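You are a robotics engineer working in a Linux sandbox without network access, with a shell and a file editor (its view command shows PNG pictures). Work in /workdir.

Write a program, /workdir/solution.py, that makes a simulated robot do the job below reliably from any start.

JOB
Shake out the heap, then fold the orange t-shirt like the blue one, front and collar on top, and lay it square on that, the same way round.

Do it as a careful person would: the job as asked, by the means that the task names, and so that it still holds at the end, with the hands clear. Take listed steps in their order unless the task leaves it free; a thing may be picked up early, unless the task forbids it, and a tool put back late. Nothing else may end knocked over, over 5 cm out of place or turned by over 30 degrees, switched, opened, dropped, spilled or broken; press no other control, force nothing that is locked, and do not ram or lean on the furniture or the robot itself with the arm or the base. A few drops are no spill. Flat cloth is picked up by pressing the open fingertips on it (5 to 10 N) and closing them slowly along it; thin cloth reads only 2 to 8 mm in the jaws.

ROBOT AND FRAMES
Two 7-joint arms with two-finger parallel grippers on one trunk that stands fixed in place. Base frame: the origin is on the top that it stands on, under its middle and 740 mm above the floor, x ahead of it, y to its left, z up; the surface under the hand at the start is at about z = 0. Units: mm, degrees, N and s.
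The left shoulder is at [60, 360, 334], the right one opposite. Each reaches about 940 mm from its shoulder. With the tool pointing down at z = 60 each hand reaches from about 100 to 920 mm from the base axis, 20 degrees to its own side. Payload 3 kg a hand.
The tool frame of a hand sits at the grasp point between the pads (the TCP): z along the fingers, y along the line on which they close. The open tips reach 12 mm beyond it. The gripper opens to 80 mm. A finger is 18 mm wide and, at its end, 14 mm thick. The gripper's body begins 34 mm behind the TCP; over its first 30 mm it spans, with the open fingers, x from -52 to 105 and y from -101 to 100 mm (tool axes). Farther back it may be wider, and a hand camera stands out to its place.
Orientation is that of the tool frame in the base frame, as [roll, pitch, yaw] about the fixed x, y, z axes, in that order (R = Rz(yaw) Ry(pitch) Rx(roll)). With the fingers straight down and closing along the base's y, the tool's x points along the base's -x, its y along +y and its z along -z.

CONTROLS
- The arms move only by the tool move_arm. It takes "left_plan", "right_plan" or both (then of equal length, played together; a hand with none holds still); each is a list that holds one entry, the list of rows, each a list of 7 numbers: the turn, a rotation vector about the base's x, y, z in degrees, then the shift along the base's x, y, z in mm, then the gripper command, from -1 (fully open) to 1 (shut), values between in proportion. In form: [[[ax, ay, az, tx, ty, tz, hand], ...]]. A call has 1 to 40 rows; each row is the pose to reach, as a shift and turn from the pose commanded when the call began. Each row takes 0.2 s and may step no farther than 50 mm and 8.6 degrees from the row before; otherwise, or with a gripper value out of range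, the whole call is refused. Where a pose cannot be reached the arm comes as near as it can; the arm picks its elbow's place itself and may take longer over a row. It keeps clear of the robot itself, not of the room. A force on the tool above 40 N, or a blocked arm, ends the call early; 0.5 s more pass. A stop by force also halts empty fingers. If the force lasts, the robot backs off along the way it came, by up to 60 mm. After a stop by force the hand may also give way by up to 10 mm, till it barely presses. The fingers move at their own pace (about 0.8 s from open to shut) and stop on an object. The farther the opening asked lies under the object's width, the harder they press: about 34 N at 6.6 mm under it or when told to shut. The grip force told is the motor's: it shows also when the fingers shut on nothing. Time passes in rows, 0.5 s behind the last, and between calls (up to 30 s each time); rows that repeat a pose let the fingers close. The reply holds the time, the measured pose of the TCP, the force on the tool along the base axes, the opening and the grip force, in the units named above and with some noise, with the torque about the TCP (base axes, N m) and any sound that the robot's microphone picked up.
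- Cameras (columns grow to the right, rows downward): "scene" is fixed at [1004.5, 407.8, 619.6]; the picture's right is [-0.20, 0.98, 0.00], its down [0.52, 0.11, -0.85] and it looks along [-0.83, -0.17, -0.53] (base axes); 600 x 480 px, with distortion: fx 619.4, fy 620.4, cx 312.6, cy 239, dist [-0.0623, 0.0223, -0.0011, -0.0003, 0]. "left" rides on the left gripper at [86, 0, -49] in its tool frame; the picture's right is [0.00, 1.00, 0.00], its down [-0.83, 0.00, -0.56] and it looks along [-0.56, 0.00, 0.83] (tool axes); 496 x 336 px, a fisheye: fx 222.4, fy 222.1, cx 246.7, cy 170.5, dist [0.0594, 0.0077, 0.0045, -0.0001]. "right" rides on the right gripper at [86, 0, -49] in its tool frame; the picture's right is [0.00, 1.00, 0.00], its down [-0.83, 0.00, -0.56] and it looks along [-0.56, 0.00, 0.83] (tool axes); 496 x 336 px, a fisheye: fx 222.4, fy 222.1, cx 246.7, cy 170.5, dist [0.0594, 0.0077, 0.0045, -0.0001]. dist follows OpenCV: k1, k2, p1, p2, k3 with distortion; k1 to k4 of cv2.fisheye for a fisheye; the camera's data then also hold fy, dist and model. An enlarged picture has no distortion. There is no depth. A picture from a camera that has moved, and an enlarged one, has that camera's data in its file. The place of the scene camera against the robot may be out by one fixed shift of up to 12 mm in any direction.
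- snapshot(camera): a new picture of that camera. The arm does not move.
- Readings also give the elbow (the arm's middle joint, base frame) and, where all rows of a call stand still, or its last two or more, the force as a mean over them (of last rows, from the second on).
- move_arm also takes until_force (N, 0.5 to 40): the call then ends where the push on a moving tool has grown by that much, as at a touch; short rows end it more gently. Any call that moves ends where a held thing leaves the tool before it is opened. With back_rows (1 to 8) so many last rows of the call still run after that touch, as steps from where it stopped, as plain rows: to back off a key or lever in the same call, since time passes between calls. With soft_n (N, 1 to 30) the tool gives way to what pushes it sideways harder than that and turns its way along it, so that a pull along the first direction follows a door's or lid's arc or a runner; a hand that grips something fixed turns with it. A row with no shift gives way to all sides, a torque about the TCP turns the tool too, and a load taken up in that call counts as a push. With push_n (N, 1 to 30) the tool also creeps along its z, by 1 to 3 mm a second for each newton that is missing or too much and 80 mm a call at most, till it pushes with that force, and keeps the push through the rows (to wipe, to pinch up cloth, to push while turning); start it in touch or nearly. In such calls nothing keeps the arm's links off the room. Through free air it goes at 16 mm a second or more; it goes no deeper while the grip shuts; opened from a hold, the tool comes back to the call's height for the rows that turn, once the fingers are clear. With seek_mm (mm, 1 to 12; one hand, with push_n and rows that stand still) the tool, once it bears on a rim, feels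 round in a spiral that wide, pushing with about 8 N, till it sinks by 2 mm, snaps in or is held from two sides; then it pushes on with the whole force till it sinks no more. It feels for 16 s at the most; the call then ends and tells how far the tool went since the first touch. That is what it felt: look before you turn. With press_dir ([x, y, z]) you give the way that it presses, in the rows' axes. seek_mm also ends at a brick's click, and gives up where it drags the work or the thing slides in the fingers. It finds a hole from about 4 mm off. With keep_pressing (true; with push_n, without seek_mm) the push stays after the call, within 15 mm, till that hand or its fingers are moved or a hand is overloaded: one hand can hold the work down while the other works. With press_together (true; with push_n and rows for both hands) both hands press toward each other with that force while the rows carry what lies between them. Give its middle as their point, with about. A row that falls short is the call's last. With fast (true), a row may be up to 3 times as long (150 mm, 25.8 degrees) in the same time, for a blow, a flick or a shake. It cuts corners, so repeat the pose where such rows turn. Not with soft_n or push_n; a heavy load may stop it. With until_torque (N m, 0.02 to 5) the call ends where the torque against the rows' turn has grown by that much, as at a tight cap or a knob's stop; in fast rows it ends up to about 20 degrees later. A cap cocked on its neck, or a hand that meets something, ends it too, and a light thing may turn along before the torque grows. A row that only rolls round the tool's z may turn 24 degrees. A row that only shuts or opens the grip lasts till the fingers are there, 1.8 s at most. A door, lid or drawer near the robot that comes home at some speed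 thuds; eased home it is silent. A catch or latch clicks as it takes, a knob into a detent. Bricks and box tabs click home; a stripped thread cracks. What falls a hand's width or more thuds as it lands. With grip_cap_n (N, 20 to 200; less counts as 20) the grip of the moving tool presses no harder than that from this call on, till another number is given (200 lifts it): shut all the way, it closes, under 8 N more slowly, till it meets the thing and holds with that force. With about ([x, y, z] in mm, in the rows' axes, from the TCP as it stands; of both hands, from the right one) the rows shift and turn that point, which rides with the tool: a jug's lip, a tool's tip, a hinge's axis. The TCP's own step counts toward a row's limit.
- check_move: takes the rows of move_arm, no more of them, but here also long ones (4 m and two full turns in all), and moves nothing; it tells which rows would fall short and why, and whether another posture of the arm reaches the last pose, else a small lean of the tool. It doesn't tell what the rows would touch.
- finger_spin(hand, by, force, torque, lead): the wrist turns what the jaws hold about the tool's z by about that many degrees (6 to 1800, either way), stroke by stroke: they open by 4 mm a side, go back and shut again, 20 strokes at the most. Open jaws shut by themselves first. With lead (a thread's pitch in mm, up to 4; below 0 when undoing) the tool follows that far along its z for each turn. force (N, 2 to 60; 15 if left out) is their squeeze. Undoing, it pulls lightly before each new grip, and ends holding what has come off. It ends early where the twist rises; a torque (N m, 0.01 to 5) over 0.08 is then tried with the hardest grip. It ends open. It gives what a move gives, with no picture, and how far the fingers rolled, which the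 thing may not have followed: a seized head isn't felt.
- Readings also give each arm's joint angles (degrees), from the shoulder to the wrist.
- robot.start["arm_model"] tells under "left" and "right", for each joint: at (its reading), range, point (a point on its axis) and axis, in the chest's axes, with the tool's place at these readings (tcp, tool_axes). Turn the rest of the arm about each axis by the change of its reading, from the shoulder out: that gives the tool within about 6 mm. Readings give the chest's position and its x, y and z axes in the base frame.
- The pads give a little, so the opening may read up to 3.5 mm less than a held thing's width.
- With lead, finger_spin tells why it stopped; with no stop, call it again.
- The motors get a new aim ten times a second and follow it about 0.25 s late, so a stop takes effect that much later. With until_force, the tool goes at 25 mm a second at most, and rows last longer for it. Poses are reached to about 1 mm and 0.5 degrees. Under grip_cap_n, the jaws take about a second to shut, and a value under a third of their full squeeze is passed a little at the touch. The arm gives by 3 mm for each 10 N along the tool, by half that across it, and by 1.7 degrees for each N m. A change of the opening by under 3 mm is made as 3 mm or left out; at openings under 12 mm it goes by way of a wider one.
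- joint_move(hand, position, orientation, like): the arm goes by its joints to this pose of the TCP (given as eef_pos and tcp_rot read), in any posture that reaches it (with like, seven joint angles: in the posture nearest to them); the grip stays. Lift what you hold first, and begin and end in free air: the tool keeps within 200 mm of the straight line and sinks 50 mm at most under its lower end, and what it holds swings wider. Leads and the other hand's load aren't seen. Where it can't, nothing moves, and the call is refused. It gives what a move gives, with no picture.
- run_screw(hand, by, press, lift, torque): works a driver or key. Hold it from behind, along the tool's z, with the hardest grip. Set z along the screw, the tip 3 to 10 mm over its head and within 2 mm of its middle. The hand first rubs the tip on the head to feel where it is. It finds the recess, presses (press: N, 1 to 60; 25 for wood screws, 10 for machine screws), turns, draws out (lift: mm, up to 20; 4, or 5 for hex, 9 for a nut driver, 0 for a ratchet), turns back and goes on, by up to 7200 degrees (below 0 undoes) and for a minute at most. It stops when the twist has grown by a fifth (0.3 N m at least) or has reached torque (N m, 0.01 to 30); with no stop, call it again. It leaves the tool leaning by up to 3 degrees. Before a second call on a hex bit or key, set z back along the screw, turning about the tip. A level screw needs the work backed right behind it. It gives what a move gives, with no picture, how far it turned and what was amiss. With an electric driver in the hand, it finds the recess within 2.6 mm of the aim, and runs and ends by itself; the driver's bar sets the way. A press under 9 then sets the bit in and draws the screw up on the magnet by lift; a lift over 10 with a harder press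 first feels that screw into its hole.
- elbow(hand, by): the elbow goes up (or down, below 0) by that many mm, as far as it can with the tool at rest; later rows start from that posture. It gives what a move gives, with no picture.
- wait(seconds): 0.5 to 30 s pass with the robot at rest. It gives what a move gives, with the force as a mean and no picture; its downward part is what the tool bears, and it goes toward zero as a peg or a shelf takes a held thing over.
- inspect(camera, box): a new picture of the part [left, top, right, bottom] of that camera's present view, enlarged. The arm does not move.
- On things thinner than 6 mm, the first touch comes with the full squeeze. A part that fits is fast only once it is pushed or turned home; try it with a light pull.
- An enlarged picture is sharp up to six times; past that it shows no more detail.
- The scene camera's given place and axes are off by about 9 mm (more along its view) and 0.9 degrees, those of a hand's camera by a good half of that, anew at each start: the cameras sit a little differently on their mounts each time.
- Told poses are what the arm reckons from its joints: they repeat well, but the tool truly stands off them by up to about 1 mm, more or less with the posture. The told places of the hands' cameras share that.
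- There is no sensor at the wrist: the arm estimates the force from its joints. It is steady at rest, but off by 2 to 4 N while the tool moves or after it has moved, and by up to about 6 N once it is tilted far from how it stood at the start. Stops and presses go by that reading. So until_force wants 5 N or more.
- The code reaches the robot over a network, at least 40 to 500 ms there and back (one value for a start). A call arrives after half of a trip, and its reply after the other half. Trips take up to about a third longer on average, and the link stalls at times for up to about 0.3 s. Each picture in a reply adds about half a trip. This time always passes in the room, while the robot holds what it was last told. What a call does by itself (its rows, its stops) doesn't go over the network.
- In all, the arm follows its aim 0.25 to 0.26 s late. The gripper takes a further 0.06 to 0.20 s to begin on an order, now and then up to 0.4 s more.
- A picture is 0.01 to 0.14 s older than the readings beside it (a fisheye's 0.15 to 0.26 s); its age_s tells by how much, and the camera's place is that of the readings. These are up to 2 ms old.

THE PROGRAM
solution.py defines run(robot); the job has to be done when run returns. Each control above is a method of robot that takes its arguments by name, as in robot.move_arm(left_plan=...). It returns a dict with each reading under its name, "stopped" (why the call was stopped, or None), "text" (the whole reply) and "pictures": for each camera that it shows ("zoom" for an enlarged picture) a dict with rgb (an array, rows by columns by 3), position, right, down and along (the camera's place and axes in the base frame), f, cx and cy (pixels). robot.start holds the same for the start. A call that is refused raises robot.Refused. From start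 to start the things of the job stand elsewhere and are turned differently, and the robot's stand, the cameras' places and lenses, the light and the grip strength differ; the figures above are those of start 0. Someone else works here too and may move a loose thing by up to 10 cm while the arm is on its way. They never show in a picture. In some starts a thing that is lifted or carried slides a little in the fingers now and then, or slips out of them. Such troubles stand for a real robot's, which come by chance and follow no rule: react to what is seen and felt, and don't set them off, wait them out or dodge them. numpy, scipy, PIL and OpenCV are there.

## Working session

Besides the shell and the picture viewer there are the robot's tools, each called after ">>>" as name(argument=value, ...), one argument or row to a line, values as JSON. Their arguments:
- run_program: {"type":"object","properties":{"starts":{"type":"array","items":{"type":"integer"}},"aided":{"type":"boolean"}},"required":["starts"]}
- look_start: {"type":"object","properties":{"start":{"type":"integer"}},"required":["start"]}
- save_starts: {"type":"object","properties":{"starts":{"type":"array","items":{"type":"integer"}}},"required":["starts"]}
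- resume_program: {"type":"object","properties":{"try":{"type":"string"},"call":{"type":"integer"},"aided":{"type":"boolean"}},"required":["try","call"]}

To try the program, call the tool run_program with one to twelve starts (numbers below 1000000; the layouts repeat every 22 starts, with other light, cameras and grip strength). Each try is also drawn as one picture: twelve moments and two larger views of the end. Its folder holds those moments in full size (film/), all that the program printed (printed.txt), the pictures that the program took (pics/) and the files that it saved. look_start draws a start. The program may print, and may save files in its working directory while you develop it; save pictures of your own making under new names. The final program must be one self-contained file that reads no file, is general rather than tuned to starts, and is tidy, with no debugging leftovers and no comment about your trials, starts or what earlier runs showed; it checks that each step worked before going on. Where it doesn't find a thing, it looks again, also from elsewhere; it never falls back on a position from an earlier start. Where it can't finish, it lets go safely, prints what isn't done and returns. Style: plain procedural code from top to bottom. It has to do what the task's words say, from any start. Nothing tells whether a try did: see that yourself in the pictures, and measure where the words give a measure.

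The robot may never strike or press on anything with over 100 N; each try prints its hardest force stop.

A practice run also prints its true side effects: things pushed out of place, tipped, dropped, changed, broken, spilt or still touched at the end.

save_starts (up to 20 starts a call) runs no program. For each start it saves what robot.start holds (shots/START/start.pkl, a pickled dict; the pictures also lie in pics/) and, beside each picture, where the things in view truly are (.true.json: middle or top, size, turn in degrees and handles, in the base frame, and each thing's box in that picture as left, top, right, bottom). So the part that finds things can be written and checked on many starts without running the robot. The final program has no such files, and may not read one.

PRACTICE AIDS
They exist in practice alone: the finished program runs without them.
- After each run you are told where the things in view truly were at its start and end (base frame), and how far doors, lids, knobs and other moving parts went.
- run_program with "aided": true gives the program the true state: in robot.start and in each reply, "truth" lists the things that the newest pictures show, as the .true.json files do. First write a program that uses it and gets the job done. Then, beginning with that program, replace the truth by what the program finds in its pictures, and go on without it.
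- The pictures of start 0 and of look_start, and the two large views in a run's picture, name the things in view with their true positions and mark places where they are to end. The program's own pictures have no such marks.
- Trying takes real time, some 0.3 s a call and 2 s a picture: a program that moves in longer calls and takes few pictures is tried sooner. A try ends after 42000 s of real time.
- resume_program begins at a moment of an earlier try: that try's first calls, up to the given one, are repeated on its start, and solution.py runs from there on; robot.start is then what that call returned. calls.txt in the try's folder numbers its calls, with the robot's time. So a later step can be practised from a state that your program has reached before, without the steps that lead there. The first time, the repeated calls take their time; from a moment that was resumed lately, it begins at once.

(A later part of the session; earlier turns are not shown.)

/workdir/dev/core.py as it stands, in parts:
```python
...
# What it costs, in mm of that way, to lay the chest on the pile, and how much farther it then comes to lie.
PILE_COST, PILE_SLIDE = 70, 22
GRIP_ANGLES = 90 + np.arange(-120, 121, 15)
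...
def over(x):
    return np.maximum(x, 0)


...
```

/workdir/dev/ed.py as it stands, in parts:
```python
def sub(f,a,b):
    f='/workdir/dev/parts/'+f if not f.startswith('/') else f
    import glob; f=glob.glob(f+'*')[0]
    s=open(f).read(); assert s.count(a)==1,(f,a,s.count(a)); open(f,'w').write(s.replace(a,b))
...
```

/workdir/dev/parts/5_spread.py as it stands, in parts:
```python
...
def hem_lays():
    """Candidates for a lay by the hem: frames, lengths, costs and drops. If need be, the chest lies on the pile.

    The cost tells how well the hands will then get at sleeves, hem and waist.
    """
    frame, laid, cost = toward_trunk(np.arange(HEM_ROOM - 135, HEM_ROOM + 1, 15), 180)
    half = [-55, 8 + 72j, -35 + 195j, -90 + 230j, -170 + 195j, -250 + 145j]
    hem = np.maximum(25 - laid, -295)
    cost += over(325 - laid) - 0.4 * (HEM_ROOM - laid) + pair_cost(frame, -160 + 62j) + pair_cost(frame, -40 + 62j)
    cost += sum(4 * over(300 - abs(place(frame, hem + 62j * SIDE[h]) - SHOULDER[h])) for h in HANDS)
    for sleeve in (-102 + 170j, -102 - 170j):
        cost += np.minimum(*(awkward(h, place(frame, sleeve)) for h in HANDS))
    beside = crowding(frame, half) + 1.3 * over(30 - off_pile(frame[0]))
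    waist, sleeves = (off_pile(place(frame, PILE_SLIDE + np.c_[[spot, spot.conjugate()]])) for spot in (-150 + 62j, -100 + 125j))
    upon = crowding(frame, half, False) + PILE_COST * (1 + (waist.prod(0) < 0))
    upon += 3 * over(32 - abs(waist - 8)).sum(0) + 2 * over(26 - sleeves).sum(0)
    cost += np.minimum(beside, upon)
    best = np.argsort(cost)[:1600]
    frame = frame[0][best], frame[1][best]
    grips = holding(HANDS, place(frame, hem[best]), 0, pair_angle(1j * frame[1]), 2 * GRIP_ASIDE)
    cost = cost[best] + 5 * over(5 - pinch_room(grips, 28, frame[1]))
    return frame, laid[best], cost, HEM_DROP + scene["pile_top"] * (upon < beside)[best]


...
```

```bash
cd /workdir && cat dev/parts/6_*.py; cat dev/hooks.py dev/once.py build.sh
```

```text
# ---------------------------------------------------------------- folding

def widths(shirt, frame, places):
    """How far the cloth reaches to the left and to the right at these places of its length."""
    return np.array([[edge_along(shirt, frame, t, 1j * side) for t in places] for side in (1, -1)])


def top_of(shirt, lay):
    """The frame of a shirt that was laid by its hem, and whether it lies flat."""
    model = pattern(TOP + [-165 + 170j, -175 + 143j, -330 + 143j])
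    model = part_of(model, (abs(model[0].imag) < 110) | (model[0].real < -180))
    _, frame = best_fit(shirt, model, lay[1] * heading(np.arange(-6, 7, 2)))
    shoulders = matched(shirt["edge"], model, frame)[model[0].real > -58].mean()
    return frame, shoulders > 0.55 and widths(shirt, frame, (-90, -120)).min() > 110


def pair(left, right, z=0):
    """Poses of the two shut hands at these places."""
    return holding(HANDS, (left + right) / 2, z, pair_angle(left - right), abs(left - right))


def turn_flap(choices, inward):
    """Pinches an edge and turns it inward like a page, by the best of the choices (start, goal, cost). False if none has room."""
    sweep, ways = np.linspace(0, np.pi, 7)[1:], []
    for start, goal, cost in choices:
        p = start + (goal - start) * (1 - np.cos(sweep)) / 2
        z = np.interp(sweep, [0, np.pi], [height(start, 5) + 18, height(goal) + 30]) + min(0.55 * abs(goal - start), 60) * np.sin(sweep)
        for h in HANDS:
            for angle in pair_angle(inward * np.array([1j, -1j])):
                grips, way = holding([h], start, 0, angle), holding([h], p, z, angle)
                spare = min(pinch_room(grips, 28, inward), room(way).min(), 20)
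                effort = cost + abs(angle - 90) / 50 + awkward(h, start) / 20 + abs(start - SHOULDER[h]) / 100
                ways.append((spare - 5 * over(-spare) - effort, spare, grips, way))
    _, spare, grips, way = max(ways, key=lambda c: c[0])
    if spare < -5:
        return False
    pinch(grips, 28, inward)
    go(way)
    check_hold(grips)
    let_go(grips, inward, 30, 8, 15)
    return True


def fold_side(shirt, frame, side):
    """Folds a sleeve across the back, or draws one that lies there farther in.

    A sleeve that looks short has a pleat in it, and one beside the pile has to climb it: both go the farther.
    """
    inward, choices = -1j * side * frame[1], []
    reaches = np.min([widths(shirt, frame, CHEST + off)[int(side < 0)] for off in (-8, 8)], 0)
    for along, reach in zip(CHEST, reaches):
        for short in (0, 18, 36) if reach > 180 else (0, -10) if reaches.max() > 135 else (18, 30, 0):
            aside = reach - 32 - short
            if reaches.max() > 135:
                far = 2 * (aside + 2 - FOLD_LINE) + 0.35 * over(217 - reach) + 0.25 * height(place(frame, along))
                cost = 0.5 * abs(short) + over(abs(along + 90) - 15)
            else:
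                far, cost = 2 * (reach + 4 - FOLD_LINE), 0.2 * abs(short - 18)
            start = place(frame, along + 1j * side * aside)
            if reach > 0.85 * reaches.max():
                choices.append((start, start + far * (inward + 0.04 * frame[1]), cost + reaches.max() - reach))
    return turn_flap(choices, inward)


def fold_corner(shirt, frame, side, hem):
    """Lays a corner of the hem toward the hem's middle."""
    corner = outermost(shirt, frame, hem + 40 + 130j * side, unit(-0.6 + 1j * side), 90)
    inside = just_inside(shirt, corner)[1]
    goal = place(frame, hem + 22 + 1j * (10 * side + local(frame, corner).imag / 4))
    return turn_flap([(corner + 34 * inside + up * frame[1], goal + up * frame[1], up) for up in (0, 15, 30)], -1j * side * frame[1])


def near_end(shirt, frame, asides, inset):
    """Places in the frame, at these distances from its middle, so far inside the end that is toward the robot."""
    return np.array([1j * s - 100 + inset - edge_along(shirt, frame, 1j * s - 100, -1) for s in asides])


def fold_hem(shirt, frame, hem):
    """Pinches the hem's ends, with the flaps that lie on them, and lays it up to the collar."""
    sweep, choices = np.linspace(0, np.pi, 7)[1:], []
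    for inset in range(30, 106, 15):
        left, right = widths(shirt, frame, hem + inset + np.array([-10, 0, 10])).mean(1)
        for shift in (0, -6, 6):
            span = max((left + right) - 34, 2 * GRIP_ASIDE)
            ends = hem + inset + 1j * ((left - right) / 2 + shift + np.array([0.5, -0.5]) * span)
            start, goal = ends.mean(), -2 * HALF - hem - inset - 14 + 1j * shift
            p = place(frame, start + (goal - start) * (1 - np.cos(sweep)) / 2)
            z = np.interp(sweep, [0, np.pi], [18, 38 + height(p[-1])]) + 0.39 * abs(goal - start) * np.sin(sweep)
            grips, ways = pair(*place(frame, ends)), holding(HANDS, p, z, pair_angle(1j * frame[1]), span + 2)
            spare = min(pinch_room(grips, 28, frame[1]), room(ways).min(), 4)
            choices.append((5 * spare - inset - 2 * abs(shift), spare, grips, ways))
    _, spare, grips, ways = max(choices, key=lambda c: c[0])
    if spare < -8:
        raise RuntimeError("the hem is out of reach")
    pinch(grips, 28, frame[1])
    go(ways)
    check_hold(HANDS)
    let_go(HANDS, frame[1], 28)
    scene["shirt"] = place(frame, -100)


def lay_way(frame, base, size):
    """The two hands' way that lays the folded shirt of this length into this frame, collar first."""
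    origin, direction = np.asarray(frame[0])[..., None], np.asarray(frame[1])[..., None]
    along = size / 2 + 5 - (size - 15) * np.array([0, 0, 0.32, 0.64, 0.9, 1])
    z = base + size * np.array([1, 0.71, 0.65, 0.48, 0.24, 0]) + [55, 0, 0, 0, 0, 27]
    return holding(HANDS, origin + direction * along, z, pair_angle(direction / 1j), 2 * GRIP_ASIDE + 2, 15)


def free_spot(size):
    """A frame on the bare table where the folded shirt can be laid and be fetched by one hand."""
    spot, direction, _ = spots(np.arange(200, 601, 20), np.arange(-400, 401, 20), 180 + np.arange(-45, 46, 15))
    carrier = min(HANDS, key=lambda h: abs(scene["pile"][0] - SHOULDER[h]))
    frame = (spot, direction)
    cost = crowding(frame, [130 + 110j, -130 + 110j]) + 2 * awkward(carrier, place(frame, -60))
    cost += sum(pair_cost((spot, -direction), t + 72j) for t in (100, -130)) + abs(direction - scene["pile"][1]) * 20
    k = cheapest(cost, lambda k: room(lay_way((spot[k], direction[k]), 0, size)).min(-1))
    return spot[k], direction[k]


def turn_over(shirt, frame):
    """Lifts the folded shirt by its fold and lays it front up on the pile, or beside it if both hands cannot get there."""
    middle = -np.diff(widths(shirt, frame, (55 - HALF, 70 - HALF)).mean(1))[0] / 2
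    ends = near_end(shirt, frame, middle + np.array([1, -1]) * (GRIP_ASIDE - 8), 0) + [8j, -8j]
    choices = [(inset, pair(*place(frame, ends + inset))) for inset in (40, 33, 50, 60, 70)]
    inset, grips = max(choices, key=lambda c: min(pinch_room(c[1], 30, frame[1]), 0))
    size = inset - 10 - ends.real.mean()
    spot = None if room(lay_way(scene["pile"], scene["pile_top"], size)).min() > -3 else free_spot(size)
    base = 0 if spot else scene["pile_top"]
    pinch(grips, 30, frame[1], 2)
    scene["lay"] = None, None
    lift({h: way[0] for h, way in lay_way(spot or scene["pile"], base, size).items()}, 45)
    follow_pile([corrected(p) for p in snap(HANDS)])
    target = spot or scene["pile"]
    scene["shirt"] = target[0]
    go(lay_way(target, base, size))
    check_hold(HANDS)
    let_go(HANDS, -target[1], 30, 30)
    scene["lay"] = "folded", None


def squared(shirt, frame):
    """The frame, set anew on the top and the middle of a shirt whose sides are folded in."""
    top = np.mean([edge_along(shirt, frame, aside - 100, 1) for aside in (40j, -40j)]) - 100
    left, right = np.median(widths(shirt, frame, np.arange(-50, -171, -15)), 1)
    return place(frame, top + 0.5j * (left - right)), frame[1]


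def fold(shirt, frame):
    """Does the next fold of the shirt that lies face down in this frame. False if it no longer lends itself to that."""
    end = np.median(near_end(shirt, frame, (-35, 0, 35), 0).real)
    reaches = widths(shirt, frame, CHEST)
    scene["folds"] += 1
    if end > -140 or np.median(reaches, 1).min() < 45 or scene["folds"] > 8:
        return False
    wide = [side for side, reach in zip((1, -1), reaches) if (reach + np.clip(reaches.sum(0) - 155, 0, 14)).max() > 110]
    if end < -250 and scene["folds"] <= 3 and any([fold_side(shirt, frame, side) for side in wide]):
        return True
    if reaches.sum(0).max() > 205:
        return False
    if end > -250:
        turn_over(shirt, frame)
        return True
    hem = widths(shirt, frame, end + np.arange(15, 90, 10)).max(1)
    flared = [side for side, reach in zip((1, -1), hem) if reach > 84 + 12 * scene["corners"]]
    if scene["corners"] < 2 and any([fold_corner(shirt, frame, side, end) for side in flared]):
        scene["corners"] += 1
    else:
        frame = squared(shirt, frame)
        scene["lay"] = "face down", frame
        fold_hem(shirt, frame, np.median(near_end(shirt, frame, (-50, -35, 35, 50), 0).real))
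    return True


def folded_frame(shirt):
    """The frame of the shirt if it lies neatly folded, front up, else None."""
    if not face_up(shirt, shirt["middle"]) or not 0.7 < area(shirt["mask"]) / 32000 < 1.4:
        return None
    points, normals = shirt["edge"]
    turn = heading(cv2.minAreaRect(np.c_[points.real, points.imag].astype("f4"))[2]) * 1j ** np.arange(4)
    direction = turn[np.argmax(((shirt["middle"] - shirt["print"].mean()) / turn).real)]
    q = points / direction
    low, high = (np.percentile(q.real, k) + 1j * np.percentile(q.imag, k) for k in (2, 98))
    frame, size = ((low + high) / 2 * direction, direction), high - low
    filled = area(shirt["mask"]) / (size.real * size.imag)
    jutting = max((points / d).real.max() - np.median((points / d).real[(normals / d).real > 0.7]) for d in turn)
    print_at = local(frame, shirt["print"].mean())
    sized = abs(size.real - 199) < 22 and abs(size.imag - 180) < 22
    return frame if sized and filled > 0.85 and jutting < 16 and abs(print_at.imag) < 22 else None


def off_target(frame):
    """How far the folded shirt's corners are from where they belong."""
    corners = np.array([95 + 84j, 95 - 84j, -95 + 84j, -95 - 84j])
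    miss = local(scene["pile"], place(frame, corners)) - corners
    return max(abs(miss.real).max(), abs(miss.imag).max())


def carry(shirt, frame):
    """Takes the folded shirt by the middle of its fold and lays it on the pile, collar end first.

    It keeps its shape as long as it is kept taut, so it is lifted straight up and laid along an arc.
    """
    back = 46 - edge_along(shirt, frame, 0, -1)
    hang = edge_along(shirt, frame, 0, 1) - back
    start, pile, sweep = place(frame, back), scene["pile"], np.radians([90, 90, 65, 40, 15, 0])
    p = np.r_[place(frame, back + np.array([-15, -20, 0, 40])), place(pile, back + hang * (1 - np.cos(sweep)) + 15 * np.sin(sweep))]
    z = np.r_[height(start) + np.array([70, 140, 200, 250]), scene["pile_top"] + hang * np.sin(sweep) + [75, 15, 15, 15, 15, 27]]
    choices = []
    for h in HANDS:
        for first in pair_angle(frame[1] * np.array([1j, -1j])):
            for full_turn in (-360, 0, 360):
                turn = np.angle(pile[1] / frame[1], deg=True) + full_turn
                grips = holding([h], start, 0, first)
                way = holding([h], p, z, first + turn * (np.arange(len(p)) > 3))
                spare = min(pinch_room(grips, 44, frame[1]), room(way).min(), 30)
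                choices.append((spare - abs(turn) / 50, grips, way))
    spare, grips, way = max(choices, key=lambda c: c[0])
    if spare < -8:
        raise RuntimeError("the pile is out of reach")
    pinch(grips, 44, frame[1], 4)
    scene["lay"] = None, None
    go({h: w[:5] for h, w in way.items()}, 36)
    check_hold(grips)
    follow_pile([corrected(p) for p in snap(grips)])
    moved = pose(scene["pile"][0] - pile[0], 0, 0)
    go({h: w[4:] + moved for h, w in way.items()})
    check_hold(grips)
    let_go(grips, -pile[1], 44, 30)
    scene.update(shirt=scene["pile"][0], lay=("carried", None))


# ---------------------------------------------------------------- the job

def advance():
    """Does the next step: with the shirt in a hand, or else after a look at it. True once it lies folded on the pile."""
    if shut_hands():
        return pass_on(shut_hands()[0])
    shirt = look() if scene["shirt"] is not None else None
    if shirt is None:
        scene["shirt"] = survey(now["dice"].uniform(-12, 12) if "camera_error" in scene else 0)
        return False
    how, frame = scene["lay"] if scene["hitches"] < 3 else (None, None)
    if how == "by two tips" and (grips := flat_hem(shirt, frame)):
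        return lay_by_hem(*grips)
    if how == "by the hem":
        frame, lies_flat = top_of(shirt, frame)
        if face_up(shirt, place(frame, -145)) or not lies_flat:
            return take_sleeve(shirt, frame, face_up(shirt, place(frame, -145)))
        how = "face down"
        scene.update(lay=(how, frame), folds=0, corners=0)
    if how == "face down" and fold(shirt, frame):
        return False
    if how in ("folded", "carried") and (frame := folded_frame(shirt)):
        if off_target(frame) < 20:
            return True
        if how == "folded":
            return carry(shirt, frame)
    take_tip(shirt, abs(shirt["edge"][0] - shirt["middle"]))


def run(robot):
    scene.clear()
    scene.update(shirt=None, lay=(None, None), hitches=0)
    now.clear()
    now.update(robot=robot, reply=robot.start, dice=np.random.default_rng(0))
    take_bearings(HANDS)
    for _ in range(ROUNDS):
        try:
            if advance():
                print("The orange t-shirt lies folded on the blue one.")
                return
            scene["hitches"] = 0
        except (RuntimeError, robot.Refused) as hitch:
            print("step broken off:", hitch)
            scene["hitches"] += 1
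            recover(scene["hitches"] < 2)
            if scene["hitches"] > 7:
                break
    recover(False)
    print("Not done: the orange t-shirt does not lie neatly folded on the blue one.")


# ======== dev hooks
import os, time, pickle, traceback
_T0 = time.time(); _N = [0]
_MOCK = os.environ.get("MOCKDIR")
LIMIT = float(os.environ.get("LIMIT", 420))
def say(*a):
    with open("log.txt", "a") as f: f.write(" ".join(map(str, a)) + "\n")
print = say
def _c(p): return f"({p.real:.0f},{p.imag:.0f})"
def _f(fr): return _c(fr[0]) + f"@{np.angle(fr[1], deg=True):.0f}"
def _t(): return f"t={now['reply']['time']:.0f} c={_V.get('calls')}"
def _wrap(name, after=None, before=None):
    f = globals()[name]
    def g(*a, **k):
        if before: before(*a, **k)
        r = f(*a, **k)
        if after: after(r, *a, **k)
        return r
    globals()[name] = g
_V = {"tag": "start"}
def _tag(t): return lambda *a, **k: _V.update(tag=t)
def _save():
    if "im" in _V: cv2.imwrite(_V["name"], _V["im"][::-1, ::-1, ::-1])
def _px(p): q = (np.asarray(p) - _V["o"]) / 1.5; return np.stack([q.imag, q.real], -1).round().astype("i4")
def _dots(P, c):
    for q in _px(P): cv2.circle(_V["im"], tuple(map(int, q)), 0, c)
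def _truth(key):
    return [t for t in _V.get("truth") or [] if key in t["name"]]
def _after_follow(r, pics):
    _V["pic"] = pics[0]
    if len(pics) > 1: say("   hang", _true_in((np.mean([flat(now[h]) for h in HANDS]), 1j * unit(flat(now["left"]) - flat(now["right"])))))
    if abs(_V.get("pile", 0) - scene["pile"][0]) > 4: say("   pile", _f(scene["pile"]), [(t["centre"], t.get("yaw")) for t in _truth("blue") + _truth("yellow")]); _V["pile"] = scene["pile"][0]
_wrap("follow_pile", _after_follow)
def _marks(sh):
    if sh: _dots(sh["edge"][0], (0, 255, 0))
    _dots(even_outline(place(scene["pile"], mirrored(FOLDED)))[0][::2], (255, 255, 255))
    if "last" in _V: _dots(place(_V["last"], np.r_[np.arange(-60, 61, 6) * 1j, -np.arange(0, 90, 6)]), (120, 120, 255))
    for t in _truth("orange"):
        if "own_corners" in t:
            for k, q in enumerate(_px(flat(np.array(t["own_corners"] + [t["neck"]])))): cv2.putText(_V["im"], "o", (int(q[0]) - 4, int(q[1]) + 3), 0, 0.45, [(255, 0, 255), (255, 0, 255), (0, 0, 0), (0, 0, 0), (255, 255, 255)][k], 1)
    _save()
    if abs(_V.get("blue", 0) - (b := sum(flat(np.array(t["centre"])) for t in _truth("blue")))) > 3 and b: _V["blue"] = b; say("   blue at", _c(b), [t.get("yaw") for t in _truth("blue")])
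def _after_look(sh, p, z=0):
    _N[0] += 1
    c = sh["middle"] if sh else p
    _V["o"] = c - 300 - 300j; g = _V["o"] + 1.5 * (np.arange(400)[:, None] + 1j * np.arange(400))
    _V["im"] = np.clip(np.exp(np.nan_to_num(from_above(_V["pic"], height(g) + 4, g))) * 1.4, 0, 255).astype("u1")
    _V["name"] = f"v_{_N[0]:02d}.png"
    pickle.dump({"pic": _V["pic"], "scene": dict(scene), "truth": _V.get("truth"), "last": _V.get("last"), "call0": _V.get("call0", 0), "now": {h: now[h] for h in HANDS}}, open(f"s_{_N[0]:02d}.pkl", "wb"))
    _marks(sh)
    say(f"L{_N[0]} {_t()} real={time.time()-_T0:.0f} step={_V['tag']}", sh and f"mid {_c(sh['middle'])} area {area(sh['mask'])/1000:.0f} print {len(sh['print'])*CELL**2:.0f} whole {sh['whole']} held {shut_hands()}")
_wrap("glance", _after_look)
def _after_fit(r, sh, model, dirs):
    if r[0] > 0.62: _dots(place(r[1], model[0]), (80, 200, 255)); _save()
    say(f"   fit {len(model[0])} {r[0]:.2f} {_f(r[1])}")
_wrap("best_fit", _after_fit)
_wrap("top_of", lambda r, sh, lay: say("   top", _f((local(lay, r[0][0]), r[0][1] / lay[1])), r[1], widths(sh, r[0], (-60, -90, -120)).astype(int).tolist()))
def _before_pinch(grips, opening, inward=0, least=0):
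    if "im" in _V:
        for h, g in grips.items():
            d = 1j * heading(g[3]) * opening / 2; m = flat(g) - inward * opening / 2
            cv2.line(_V["im"], *[tuple(map(int, q)) for q in _px([m - d, m + d])], (255, 255, 0) if h == "left" else (0, 255, 255), 2)
        _save()
    _V["tries"] = []
def _hands(hs): return " ".join(f"{h[0]}{now[h][:6].round().astype(int).tolist()} op {now['reply'][h+'_opening']}" for h in hs)
_wrap("pinch", lambda r, grips, *a, **k: say("   pinch", _t(), _hands(grips), *_V["tries"]), _before_pinch)
def _after_go(r, ways, speed=45, may_stop=False, **k):
    R = now["reply"]
    if may_stop:
        h = list(ways)[0]; _V["tries"].append(f"[z{R[h+'_eef_pos'][2]} F{R[h+'_wrist_force'][2]:.0f}{' STOP' if R['stopped'] else ''}" if k else f"{R[h+'_opening']}{' STOP' if R['stopped'] else ''}]")
    for h in ways:
        if not _MOCK:
            e = np.linalg.norm(arm_balls(h, now[h])[0][len(HAND_BALLS)] - R[h + "_elbow"])
            if e > 130 and abs(e - _V.get("e", 0)) > 30: _V["e"] = e; say("   elbow off", h, round(e), now[h].round().tolist(), R[h + "_joint angles"])
            q5 = R[h + "_joint angles"][4]
            if abs(q5) > 50 and abs(q5 - _V.get("q5" + h, 0)) > 25: _V["q5" + h] = q5; say("   wrist off", h, now[h].round().tolist(), R[h + "_joint angles"])
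_wrap("go", _after_go)
def _after_lay(r, hands, frame, laid, cost, drop, span=0, halt=999):
    _V["last"] = r[0]; _V["tag"] = "hem" if halt < 999 else "line" if len(hands) == 1 else "tips"
    say("   laid", _V["tag"], _f(r[0]), r[1], f"span {span:.0f} off pile {off_pile(r[0][0]):.0f}", _t(), _hands(hands))
def _after_tips(r, *a):
    lay, sh = r
    _N[0] += 1
    _V["o"] = place(lay, -70) - 300 - 300j; g = _V["o"] + 1.5 * (np.arange(400)[:, None] + 1j * np.arange(400))
    a, b = (from_above(corrected(p), height(g) + 4, g) for p in _V["snap"])
    _V["im"] = np.clip(np.exp(np.nan_to_num(np.where(local(lay, g)[..., None].imag > 0, a, b))) * 1.4, 0, 255).astype("u1")
    _V["name"] = f"v_{_N[0]:02d}.png"
    pickle.dump({"pics": _V["snap"], "scene": dict(scene), "frame": lay, "truth": _V.get("truth"), "now": {h: now[h] for h in HANDS}}, open(f"m_{_N[0]:02d}.pkl", "wb"))
    _marks(sh)
    say(f"L{_N[0]} {_t()} real={time.time()-_T0:.0f} step=held", sh and f"area {area(sh['mask'])/1000:.0f} print {len(sh['print'])*CELL**2:.0f}", _true_in(lay))
_wrap("snap", lambda r, hs: _V.update(snap=r))
_wrap("flat_hem", lambda r, *a: r and say("   flat hem")); _wrap("take_sleeve", None, lambda sh, fr, c: say("   sleeve, crosswise", c))
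_wrap("shake_and_lay", _after_lay)
_wrap("fold_side", None, _tag("sleeve")); _wrap("fold_corner", None, _tag("corner")); _wrap("fold_hem", None, _tag("half")); _wrap("turn_over", None, _tag("folded")); _wrap("carry", None, _tag("carried"))
def _shot(tag):
    if _MOCK or not _V.get("film"): return
    p = np.mean([now[h][:3] for h in shut_hands()], 0) - [0, 0, 120] if shut_hands() else in_space(scene["shirt"], 40)
    c = _V["scenecam"]; x, y, d = (p - c["position"]) @ camera_axes(c); r = min(c["f"] * (200 if shut_hands() else 160) / abs(d), 299)
    u, v = np.clip(c["cx"] + c["f"] * x / d, r, 600 - r), np.clip(c["cy"] + c["f"] * y / d, min(r, 240), 480 - min(r, 240))
    try: z = now["robot"].inspect(camera="scene", box=[max(0, int(u - r)), max(0, int(v - r)), min(600, int(u + r)), min(480, int(v + r))])["pictures"]["zoom"]["rgb"]
    except now["robot"].Refused: return
    _V["k"] = _V.get("k", 0) + 1; cv2.imwrite(f"x_{_V['k']:02d}{tag}.png", z[..., ::-1])
_wrap("lift", lambda *a: _V["tag"] == "folded" and _shot("hang"))
_wrap("turn_over", lambda *a: _shot("done")); _wrap("carry", lambda *a: _shot("done"))
_wrap("let_go", None, lambda hs, *a, **k: say("   release", _t(), _hands(hs)))
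_wrap("recover", None, lambda k: say("   recover", _t(), _hands(HANDS), _V.get("tries", "")) or _V.update(tag=_V["tag"].rstrip("X") + "X"))
_wrap("survey", lambda r, *a: say("survey", _t(), r, "pile" in scene and (_f(scene["pile"]), round(scene["pile_top"]), scene["table"][1].round().tolist(), scene["camera_error"].round(1).tolist())))
def _true_in(fr):
    return [np.round(np.c_[local(fr, flat(P)).real, local(fr, flat(P)).imag, P[:, 2]]).astype(int).tolist() for P in [np.array(t["own_corners"] + [t["neck"], t["centre"]]) for t in _truth("orange") if "own_corners" in t]]
def _shape_in(fr):
    return [(np.round(np.c_[local(fr, flat(P)).real, local(fr, flat(P)).imag, P[:, 2]]).astype(int).tolist(), t["top_z"], t["lies_open"]) for t in _truth("orange") for P in [np.array(t["corners"])]]
_wrap("fold", None, lambda sh, fr: say("   widths", widths(sh, fr, range(-60, -361, -30)).astype(int).tolist(), _true_in(fr)))
def _packet(sh):
    points, normals = sh["edge"]
    turn = heading(cv2.minAreaRect(np.c_[points.real, points.imag].astype("f4"))[2]) * 1j ** np.arange(4)
    direction = turn[np.argmax(((sh["middle"] - (sh["print"].mean() if len(sh["print"]) else 0)) / turn).real)]
    q = points / direction
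    low, high = (np.percentile(q.real, k) + 1j * np.percentile(q.imag, k) for k in (2, 98))
    jut = [round((points / d).real.max() - np.median((points / d).real[(normals / d).real > 0.7])) for d in direction * 1j ** np.arange(4)]
    return ((low + high) / 2 * direction, direction), high - low, jut
def _after_folded(r, sh):
    fr, size, jut = _packet(sh); far = abs(fr[0] - scene["pile"][0]) > 100
    say("   folded", "OK" if r else "NO", "size", _c(size), "fill", round(area(sh["mask"]) / (size.real * size.imag), 2), "jut", jut, "at", _f((local(scene["pile"], fr[0]), fr[1] / scene["pile"][1])), round(off_target(fr)))
    say("   true", _true_in(fr if far else scene["pile"]), _shape_in(fr if far else scene["pile"]), [(t["centre"], t.get("yaw")) for t in _truth("blue")], _f(scene["pile"]))
    if not _MOCK:
        z = now["robot"].inspect(camera=_V["pic"]["hand"], box=[178, 60, 318, 200])["pictures"]["zoom"]["rgb"]
        cv2.imwrite(f"z_{_N[0]:02d}.png", z[..., ::-1])
_wrap("folded_frame", _after_folded)
def _before_adv():
    if now["reply"]["time"] - now["robot"].start["time"] > LIMIT + 140 * (scene["lay"][0] in ("by the hem", "face down", "folded", "carried")): raise SystemExit
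_wrap("advance", None, _before_adv)
_run = run
class _Spy:
    def __init__(s, r): s.r = r; s.start = r.start; s.Refused = r.Refused; _V["calls"] = 0
    def __getattr__(s, name):
        def f(**k):
            try: out = getattr(s.r, name)(**k)
            except s.Refused as e: say("   REFUSED", name, str(e)[:160], k.get("position", "")); raise
            _V["calls"] += 1
            if "short" in out.get("text", ""): say("   TEXT", out["text"][max(0, out["text"].index("short") - 60):][:260].replace("\n", " "))
            if name == "snapshot": _V["truth"] = out.get("truth")
            return out
        return f
def run(robot):
    if "scene" in robot.start.get("pictures", {}): _V["scenecam"] = robot.start["pictures"]["scene"]; _V["film"] = True
    try: _run(_Spy(robot))
    except SystemExit: say("time limit")
    except Exception: say(traceback.format_exc()[-900:])
    say("end", _t(), f"real={time.time()-_T0:.0f}")
_go = go
def go(*a, **k):
    try: return _go(*a, **k)
    except RuntimeError as e:
        if "no room" in str(e):
            hs, m = now["m"][0]; i, j = np.unravel_index(m.argmin(), m.shape)
            say("   NOROOM", (["arms"] + [h + x for h in hs for x in ("near", "far", "twist", "wristpole", "trunk", "pile")])[i], round(m.min()), f"row {j}/{m.shape[1]}", [f.name for f in traceback.extract_stack() if f.name not in ("g", "go")][-3:])
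        raise
_wrap("lay_by_tips", _after_tips)
# practice only: stop after so many folds; carry even a packet that the check rejects
FOLDS_WANTED = 1
_wrap("turn_over", lambda *a: _V.update(folds=_V.get("folds", 0) + 1))
def _enough(*a):
    if _V.get("folds", 0) >= FOLDS_WANTED: raise SystemExit
_wrap("take_tip", None, _enough)
_strict = folded_frame
def folded_frame(sh):
    r = _strict(sh); fr = _packet(sh)[0]
    if _V["tag"] == "carried" and not (r and off_target(r) < 20): raise SystemExit
    return r or (fr if abs(fr[0] - scene["pile"][0]) > 100 else None)
#!/bin/bash
cd /workdir; cat dev/parts/[1-6]_*.py > dev/core.py
sed 's/^    return np.min(np.broadcast_arrays(\*margins), 0)/    now["m"] = [now.get("m", [0])[-1], (list(poses), np.array(np.broadcast_arrays(*margins)))]; return np.min(np.broadcast_arrays(*margins), 0)/' dev/core.py | cat - dev/hooks.py "$@" > solution.py; python3 -m py_compile solution.py && wc -l dev/core.py
```

```bash
cd /workdir && cat dev/ed.py dev/t7.py && cat > /tmp/e.py <<'EOF'
import sys; sys.path.insert(0,'dev')
from ed import *
sub('1_','PILE_COST, PILE_SLIDE = 70, 22','PILE_COST, PILE_SLIDE = 90, 22')
sub('5_','cost += over(325 - laid) - 0.4','cost += 2.7 * over(325 - laid) - 0.4')
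EOF
python3 /tmp/e.py && ./build.sh dev/once.py && time python3 dev/t7.py 90
```

```text
def sub(f,a,b):
    f='/workdir/dev/parts/'+f if not f.startswith('/') else f
    import glob; f=glob.glob(f+'*')[0]
    s=open(f).read(); assert s.count(a)==1,(f,a,s.count(a)); open(f,'w').write(s.replace(a,b))
def between(f,a,b,new):
    import glob; f=glob.glob('/workdir/dev/parts/'+f+'*')[0]
    s=open(f).read(); assert s.count(a)==1,(a,s.count(a)); i=s.index(a); j=s.index(b,i+1) if b else len(s); open(f,'w').write(s[:i]+new+s[j:])
# hem-lay choice per layout
exec(open('/workdir/dev/st.py').read())
import time
SC=pickle.load(open('/workdir/dev/scenes_all.pkl','rb'))
now.update({h:PARK[h].copy() for h in HANDS})
lift=go=check_hold=travel=lambda *a,**k: None
K=[]; ch=cheapest
cheapest=lambda c,m: K.append(ch(c,m)) or K[-1]
for L in sorted(SC):
  scene.update({k:v for k,v in SC[L].items()})
  for PILE_COST in map(float,sys.argv[1:]):
    t=time.time()
    frame,laid,cost,drop=hem_lays()
    try: fr,l=shake_and_lay(HANDS,frame,laid,cost,drop,HEM_SPAN,220); k=K[-1]
    except RuntimeError as e: print(L,e); continue
    t=time.time()-t
    hem=[pinch_room(holding(HANDS,place(fr,i-(372 if l>=325 else l+15)),0,pair_angle(1j*fr[1]),132),28,fr[1]).round() for i in (30,45,60,75,90)]
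    waist=[]
    for s in (-165,-150,-135): waist.append(f"{pinch_room(holding(HANDS,place(fr,s),0,pair_angle(1j*fr[1]),124),30,fr[1]):.0f}")
    print(L,'pile',np.round(scene['pile'][0]),round(np.angle(scene['pile'][1],deg=True)),'neck',np.round(fr[0]),round(np.angle(fr[1],deg=True)),'laid',laid[k],'end',np.round(place(fr,-laid[k])),'cost',round(cost[k]),'ON' if drop[k]>HEM_DROP else '','off',off_pile(place(fr,np.array([0,-128+62j,-128-62j,-78+125j,-78-125j]))).round(),'hem',*hem,'waist',*waist,'flip',room(lay_way(scene['pile'],41,205)).min().round(),f'{t:.1f}s')
    im=np.full((300,330,3),255,'u1'); px=lambda p: np.stack([165-np.imag(p)/3.6-20,290-np.real(p)/3.6-40],-1).round().astype('i4')
    g=(250-np.arange(300)[:,None])*3.6+1j*(145-np.arange(330))*3.6; im[outside(scene['table'],g)<0]=(225,200,160)
    cv2.fillPoly(im,[px(place(scene['pile'],mirrored(FOLDED)))],(80,120,220))
    for c,r in ((0j,55),(60+360j,95),(60-360j,95)): cv2.circle(im,tuple(map(int,px(c))),int(r/3.6),(90,90,90),-1)
    e=-372 if l>=325 else -l-15
    cv2.polylines(im,[px(place(fr,mirrored(TOP+SLEEVE+[e+143j,e])))],True,(220,70,0),1); cv2.polylines(im,[px(place(fr,mirrored([0,76j,-175+76j,-175])))],True,(0,0,0),1)
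    IM=globals().setdefault('IM',[]); IM.append(cv2.putText(im,f'L{L} {l} c{cost[k]:.0f}',(3,14),0,.5,(0,0,0),1))
sys.path.insert(0,'/workdir'); from lib0 import grid; grid(IM,6)
1354 dev/core.py
0 pile (534-1j) -134 neck (636-65j) -30 laid 400 end (290+135j) cost 112 ON off [ 38. -37. -28.  34.  34.] hem 7.0 7.0 9.0 12.0 15.0 waist 21 21 21 flip 24.0 0.7s
1 pile (186-559j) 148 neck (515-33j) 30 laid 295 end (260-180j) cost 214  off [539. 450. 397. 522. 415.] hem -4.0 14.0 -8.0 -3.0 0.0 waist -4 -1 2 flip -91.0 0.5s
2 pile (313-495j) 133 neck (675-12j) 23 laid 400 end (305-165j) cost 13  off [508. 406. 367. 473. 395.] hem 10.0 9.0 9.0 12.0 15.0 waist 21 22 21 flip -91.0 0.5s
3 pile (393+16j) -119 neck (405+0j) 0 laid 265 end (140+0j) cost 407 ON off [-63.  42.  37.  33.  61.] hem -2.0 9.0 16.0 16.0 16.0 waist 8 8 8 flip 5.0 0.5s
4 pile (626+109j) -140 neck (510-15j) 0 laid 400 end (110-15j) cost 67  off [ 75. 146. 213.  92. 215.] hem -3.0 10.0 12.0 14.0 16.0 waist 28 31 32 flip 22.0 0.6s
5 pile (513-10j) -142 neck (510-15j) 0 laid 400 end (110-15j) cost 157 ON off [-79.  41.  50.  64.  50.] hem -3.0 10.0 12.0 14.0 16.0 waist 28 31 32 flip 37.0 0.5s
6 pile (512-5j) -124 neck (630-48j) -23 laid 400 end (260+105j) cost 106 ON off [ 42. -27. -38.  44.  28.] hem 23.0 23.0 23.0 25.0 28.0 waist 36 33 30 flip 11.0 0.5s
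7 pile (431+0j) -137 neck (563-72j) -30 laid 385 end (230+120j) cost 126 ON off [ 65. -25. -38.  53.  38.] hem -5.0 11.0 9.0 9.0 8.0 waist 25 27 28 flip 37.0 0.6s
8 pile (543+169j) -129 neck (481+162j) 30 laid 325 end (200+0j) cost 171 ON off [-39. 100.  92. 104.  67.] hem -23.0 -6.0 9.0 16.0 16.0 waist 27 27 26 flip 30.0 0.5s
9 pile (420+41j) -153 neck (530-19j) -23 laid 325 end (230+105j) cost 201 ON off [ 26. -46. -26.  25.  41.] hem -97.0 -74.0 -47.0 -4.0 16.0 waist -292 32 37 flip 57.0 0.5s
10 pile (581+296j) -96 neck (675-45j) 0 laid 400 end (275-45j) cost 4  off [240. 187. 311. 120. 369.] hem 27.0 27.0 28.0 29.0 31.0 waist 21 18 15 flip -112.0 0.5s
11 pile (602+98j) -129 neck (492+31j) 7 laid 355 end (140-15j) cost 84  off [ 27. 141. 163. 103. 170.] hem -25.0 -12.0 2.0 16.0 16.0 waist 19 27 30 flip 24.0 0.6s
12 pile (415+56j) -127 neck (544-10j) -23 laid 340 end (230+120j) cost 241 ON off [ 63. -42. -26.  36.  51.] hem -82.0 -54.0 -23.0 10.0 17.0 waist 31 34 37 flip 20.0 0.6s
14 pile (488-22j) -135 neck (600-78j) -23 laid 400 end (230+75j) cost 109 ON off [ 39. -43. -27.  30.  40.] hem 21.0 20.0 20.0 20.0 23.0 waist 39 39 36 flip 25.0 0.6s
15 pile (463+74j) -138 neck (560+26j) -23 laid 325 end (260+150j) cost 174 ON off [ 22. -37. -23.  27.  34.] hem -54.0 -34.0 -4.0 6.0 11.0 waist -296 -293 26 flip 48.0 0.6s
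17 pile (365-537j) 136 neck (660-12j) 23 laid 400 end (290-165j) cost 15  off [494. 397. 352. 470. 376.] hem 12.0 11.0 11.0 11.0 14.0 waist 22 23 23 flip -195.0 0.5s
19 pile (525-6j) -131 neck (525-15j) 0 laid 355 end (170-15j) cost 148 ON off [-75.  48.  43.  56.  58.] hem 10.0 12.0 14.0 16.0 16.0 waist 31 32 34 flip 19.0 0.5s
real	0m10.308s
user	0m9.295s
sys	0m1.197s
```

View /tmp/m.png

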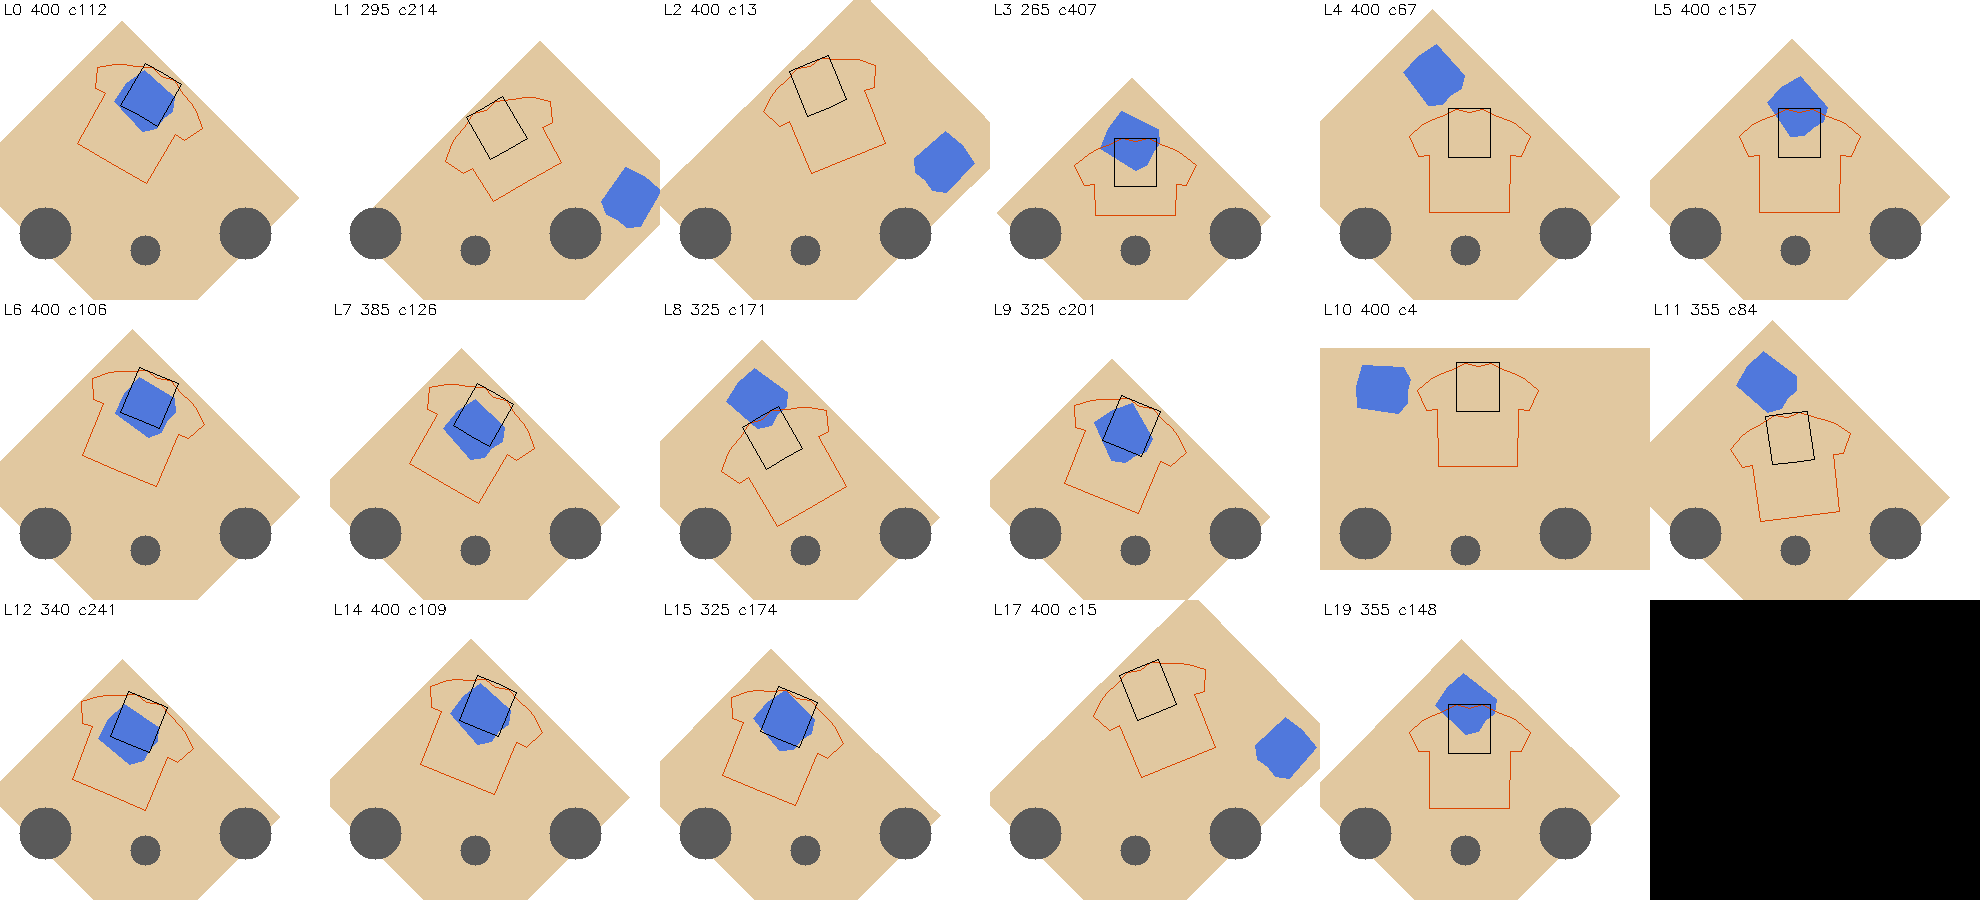

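```bash
cd /workdir && ./build.sh dev/once.py
```

```text
1354 dev/core.py
```

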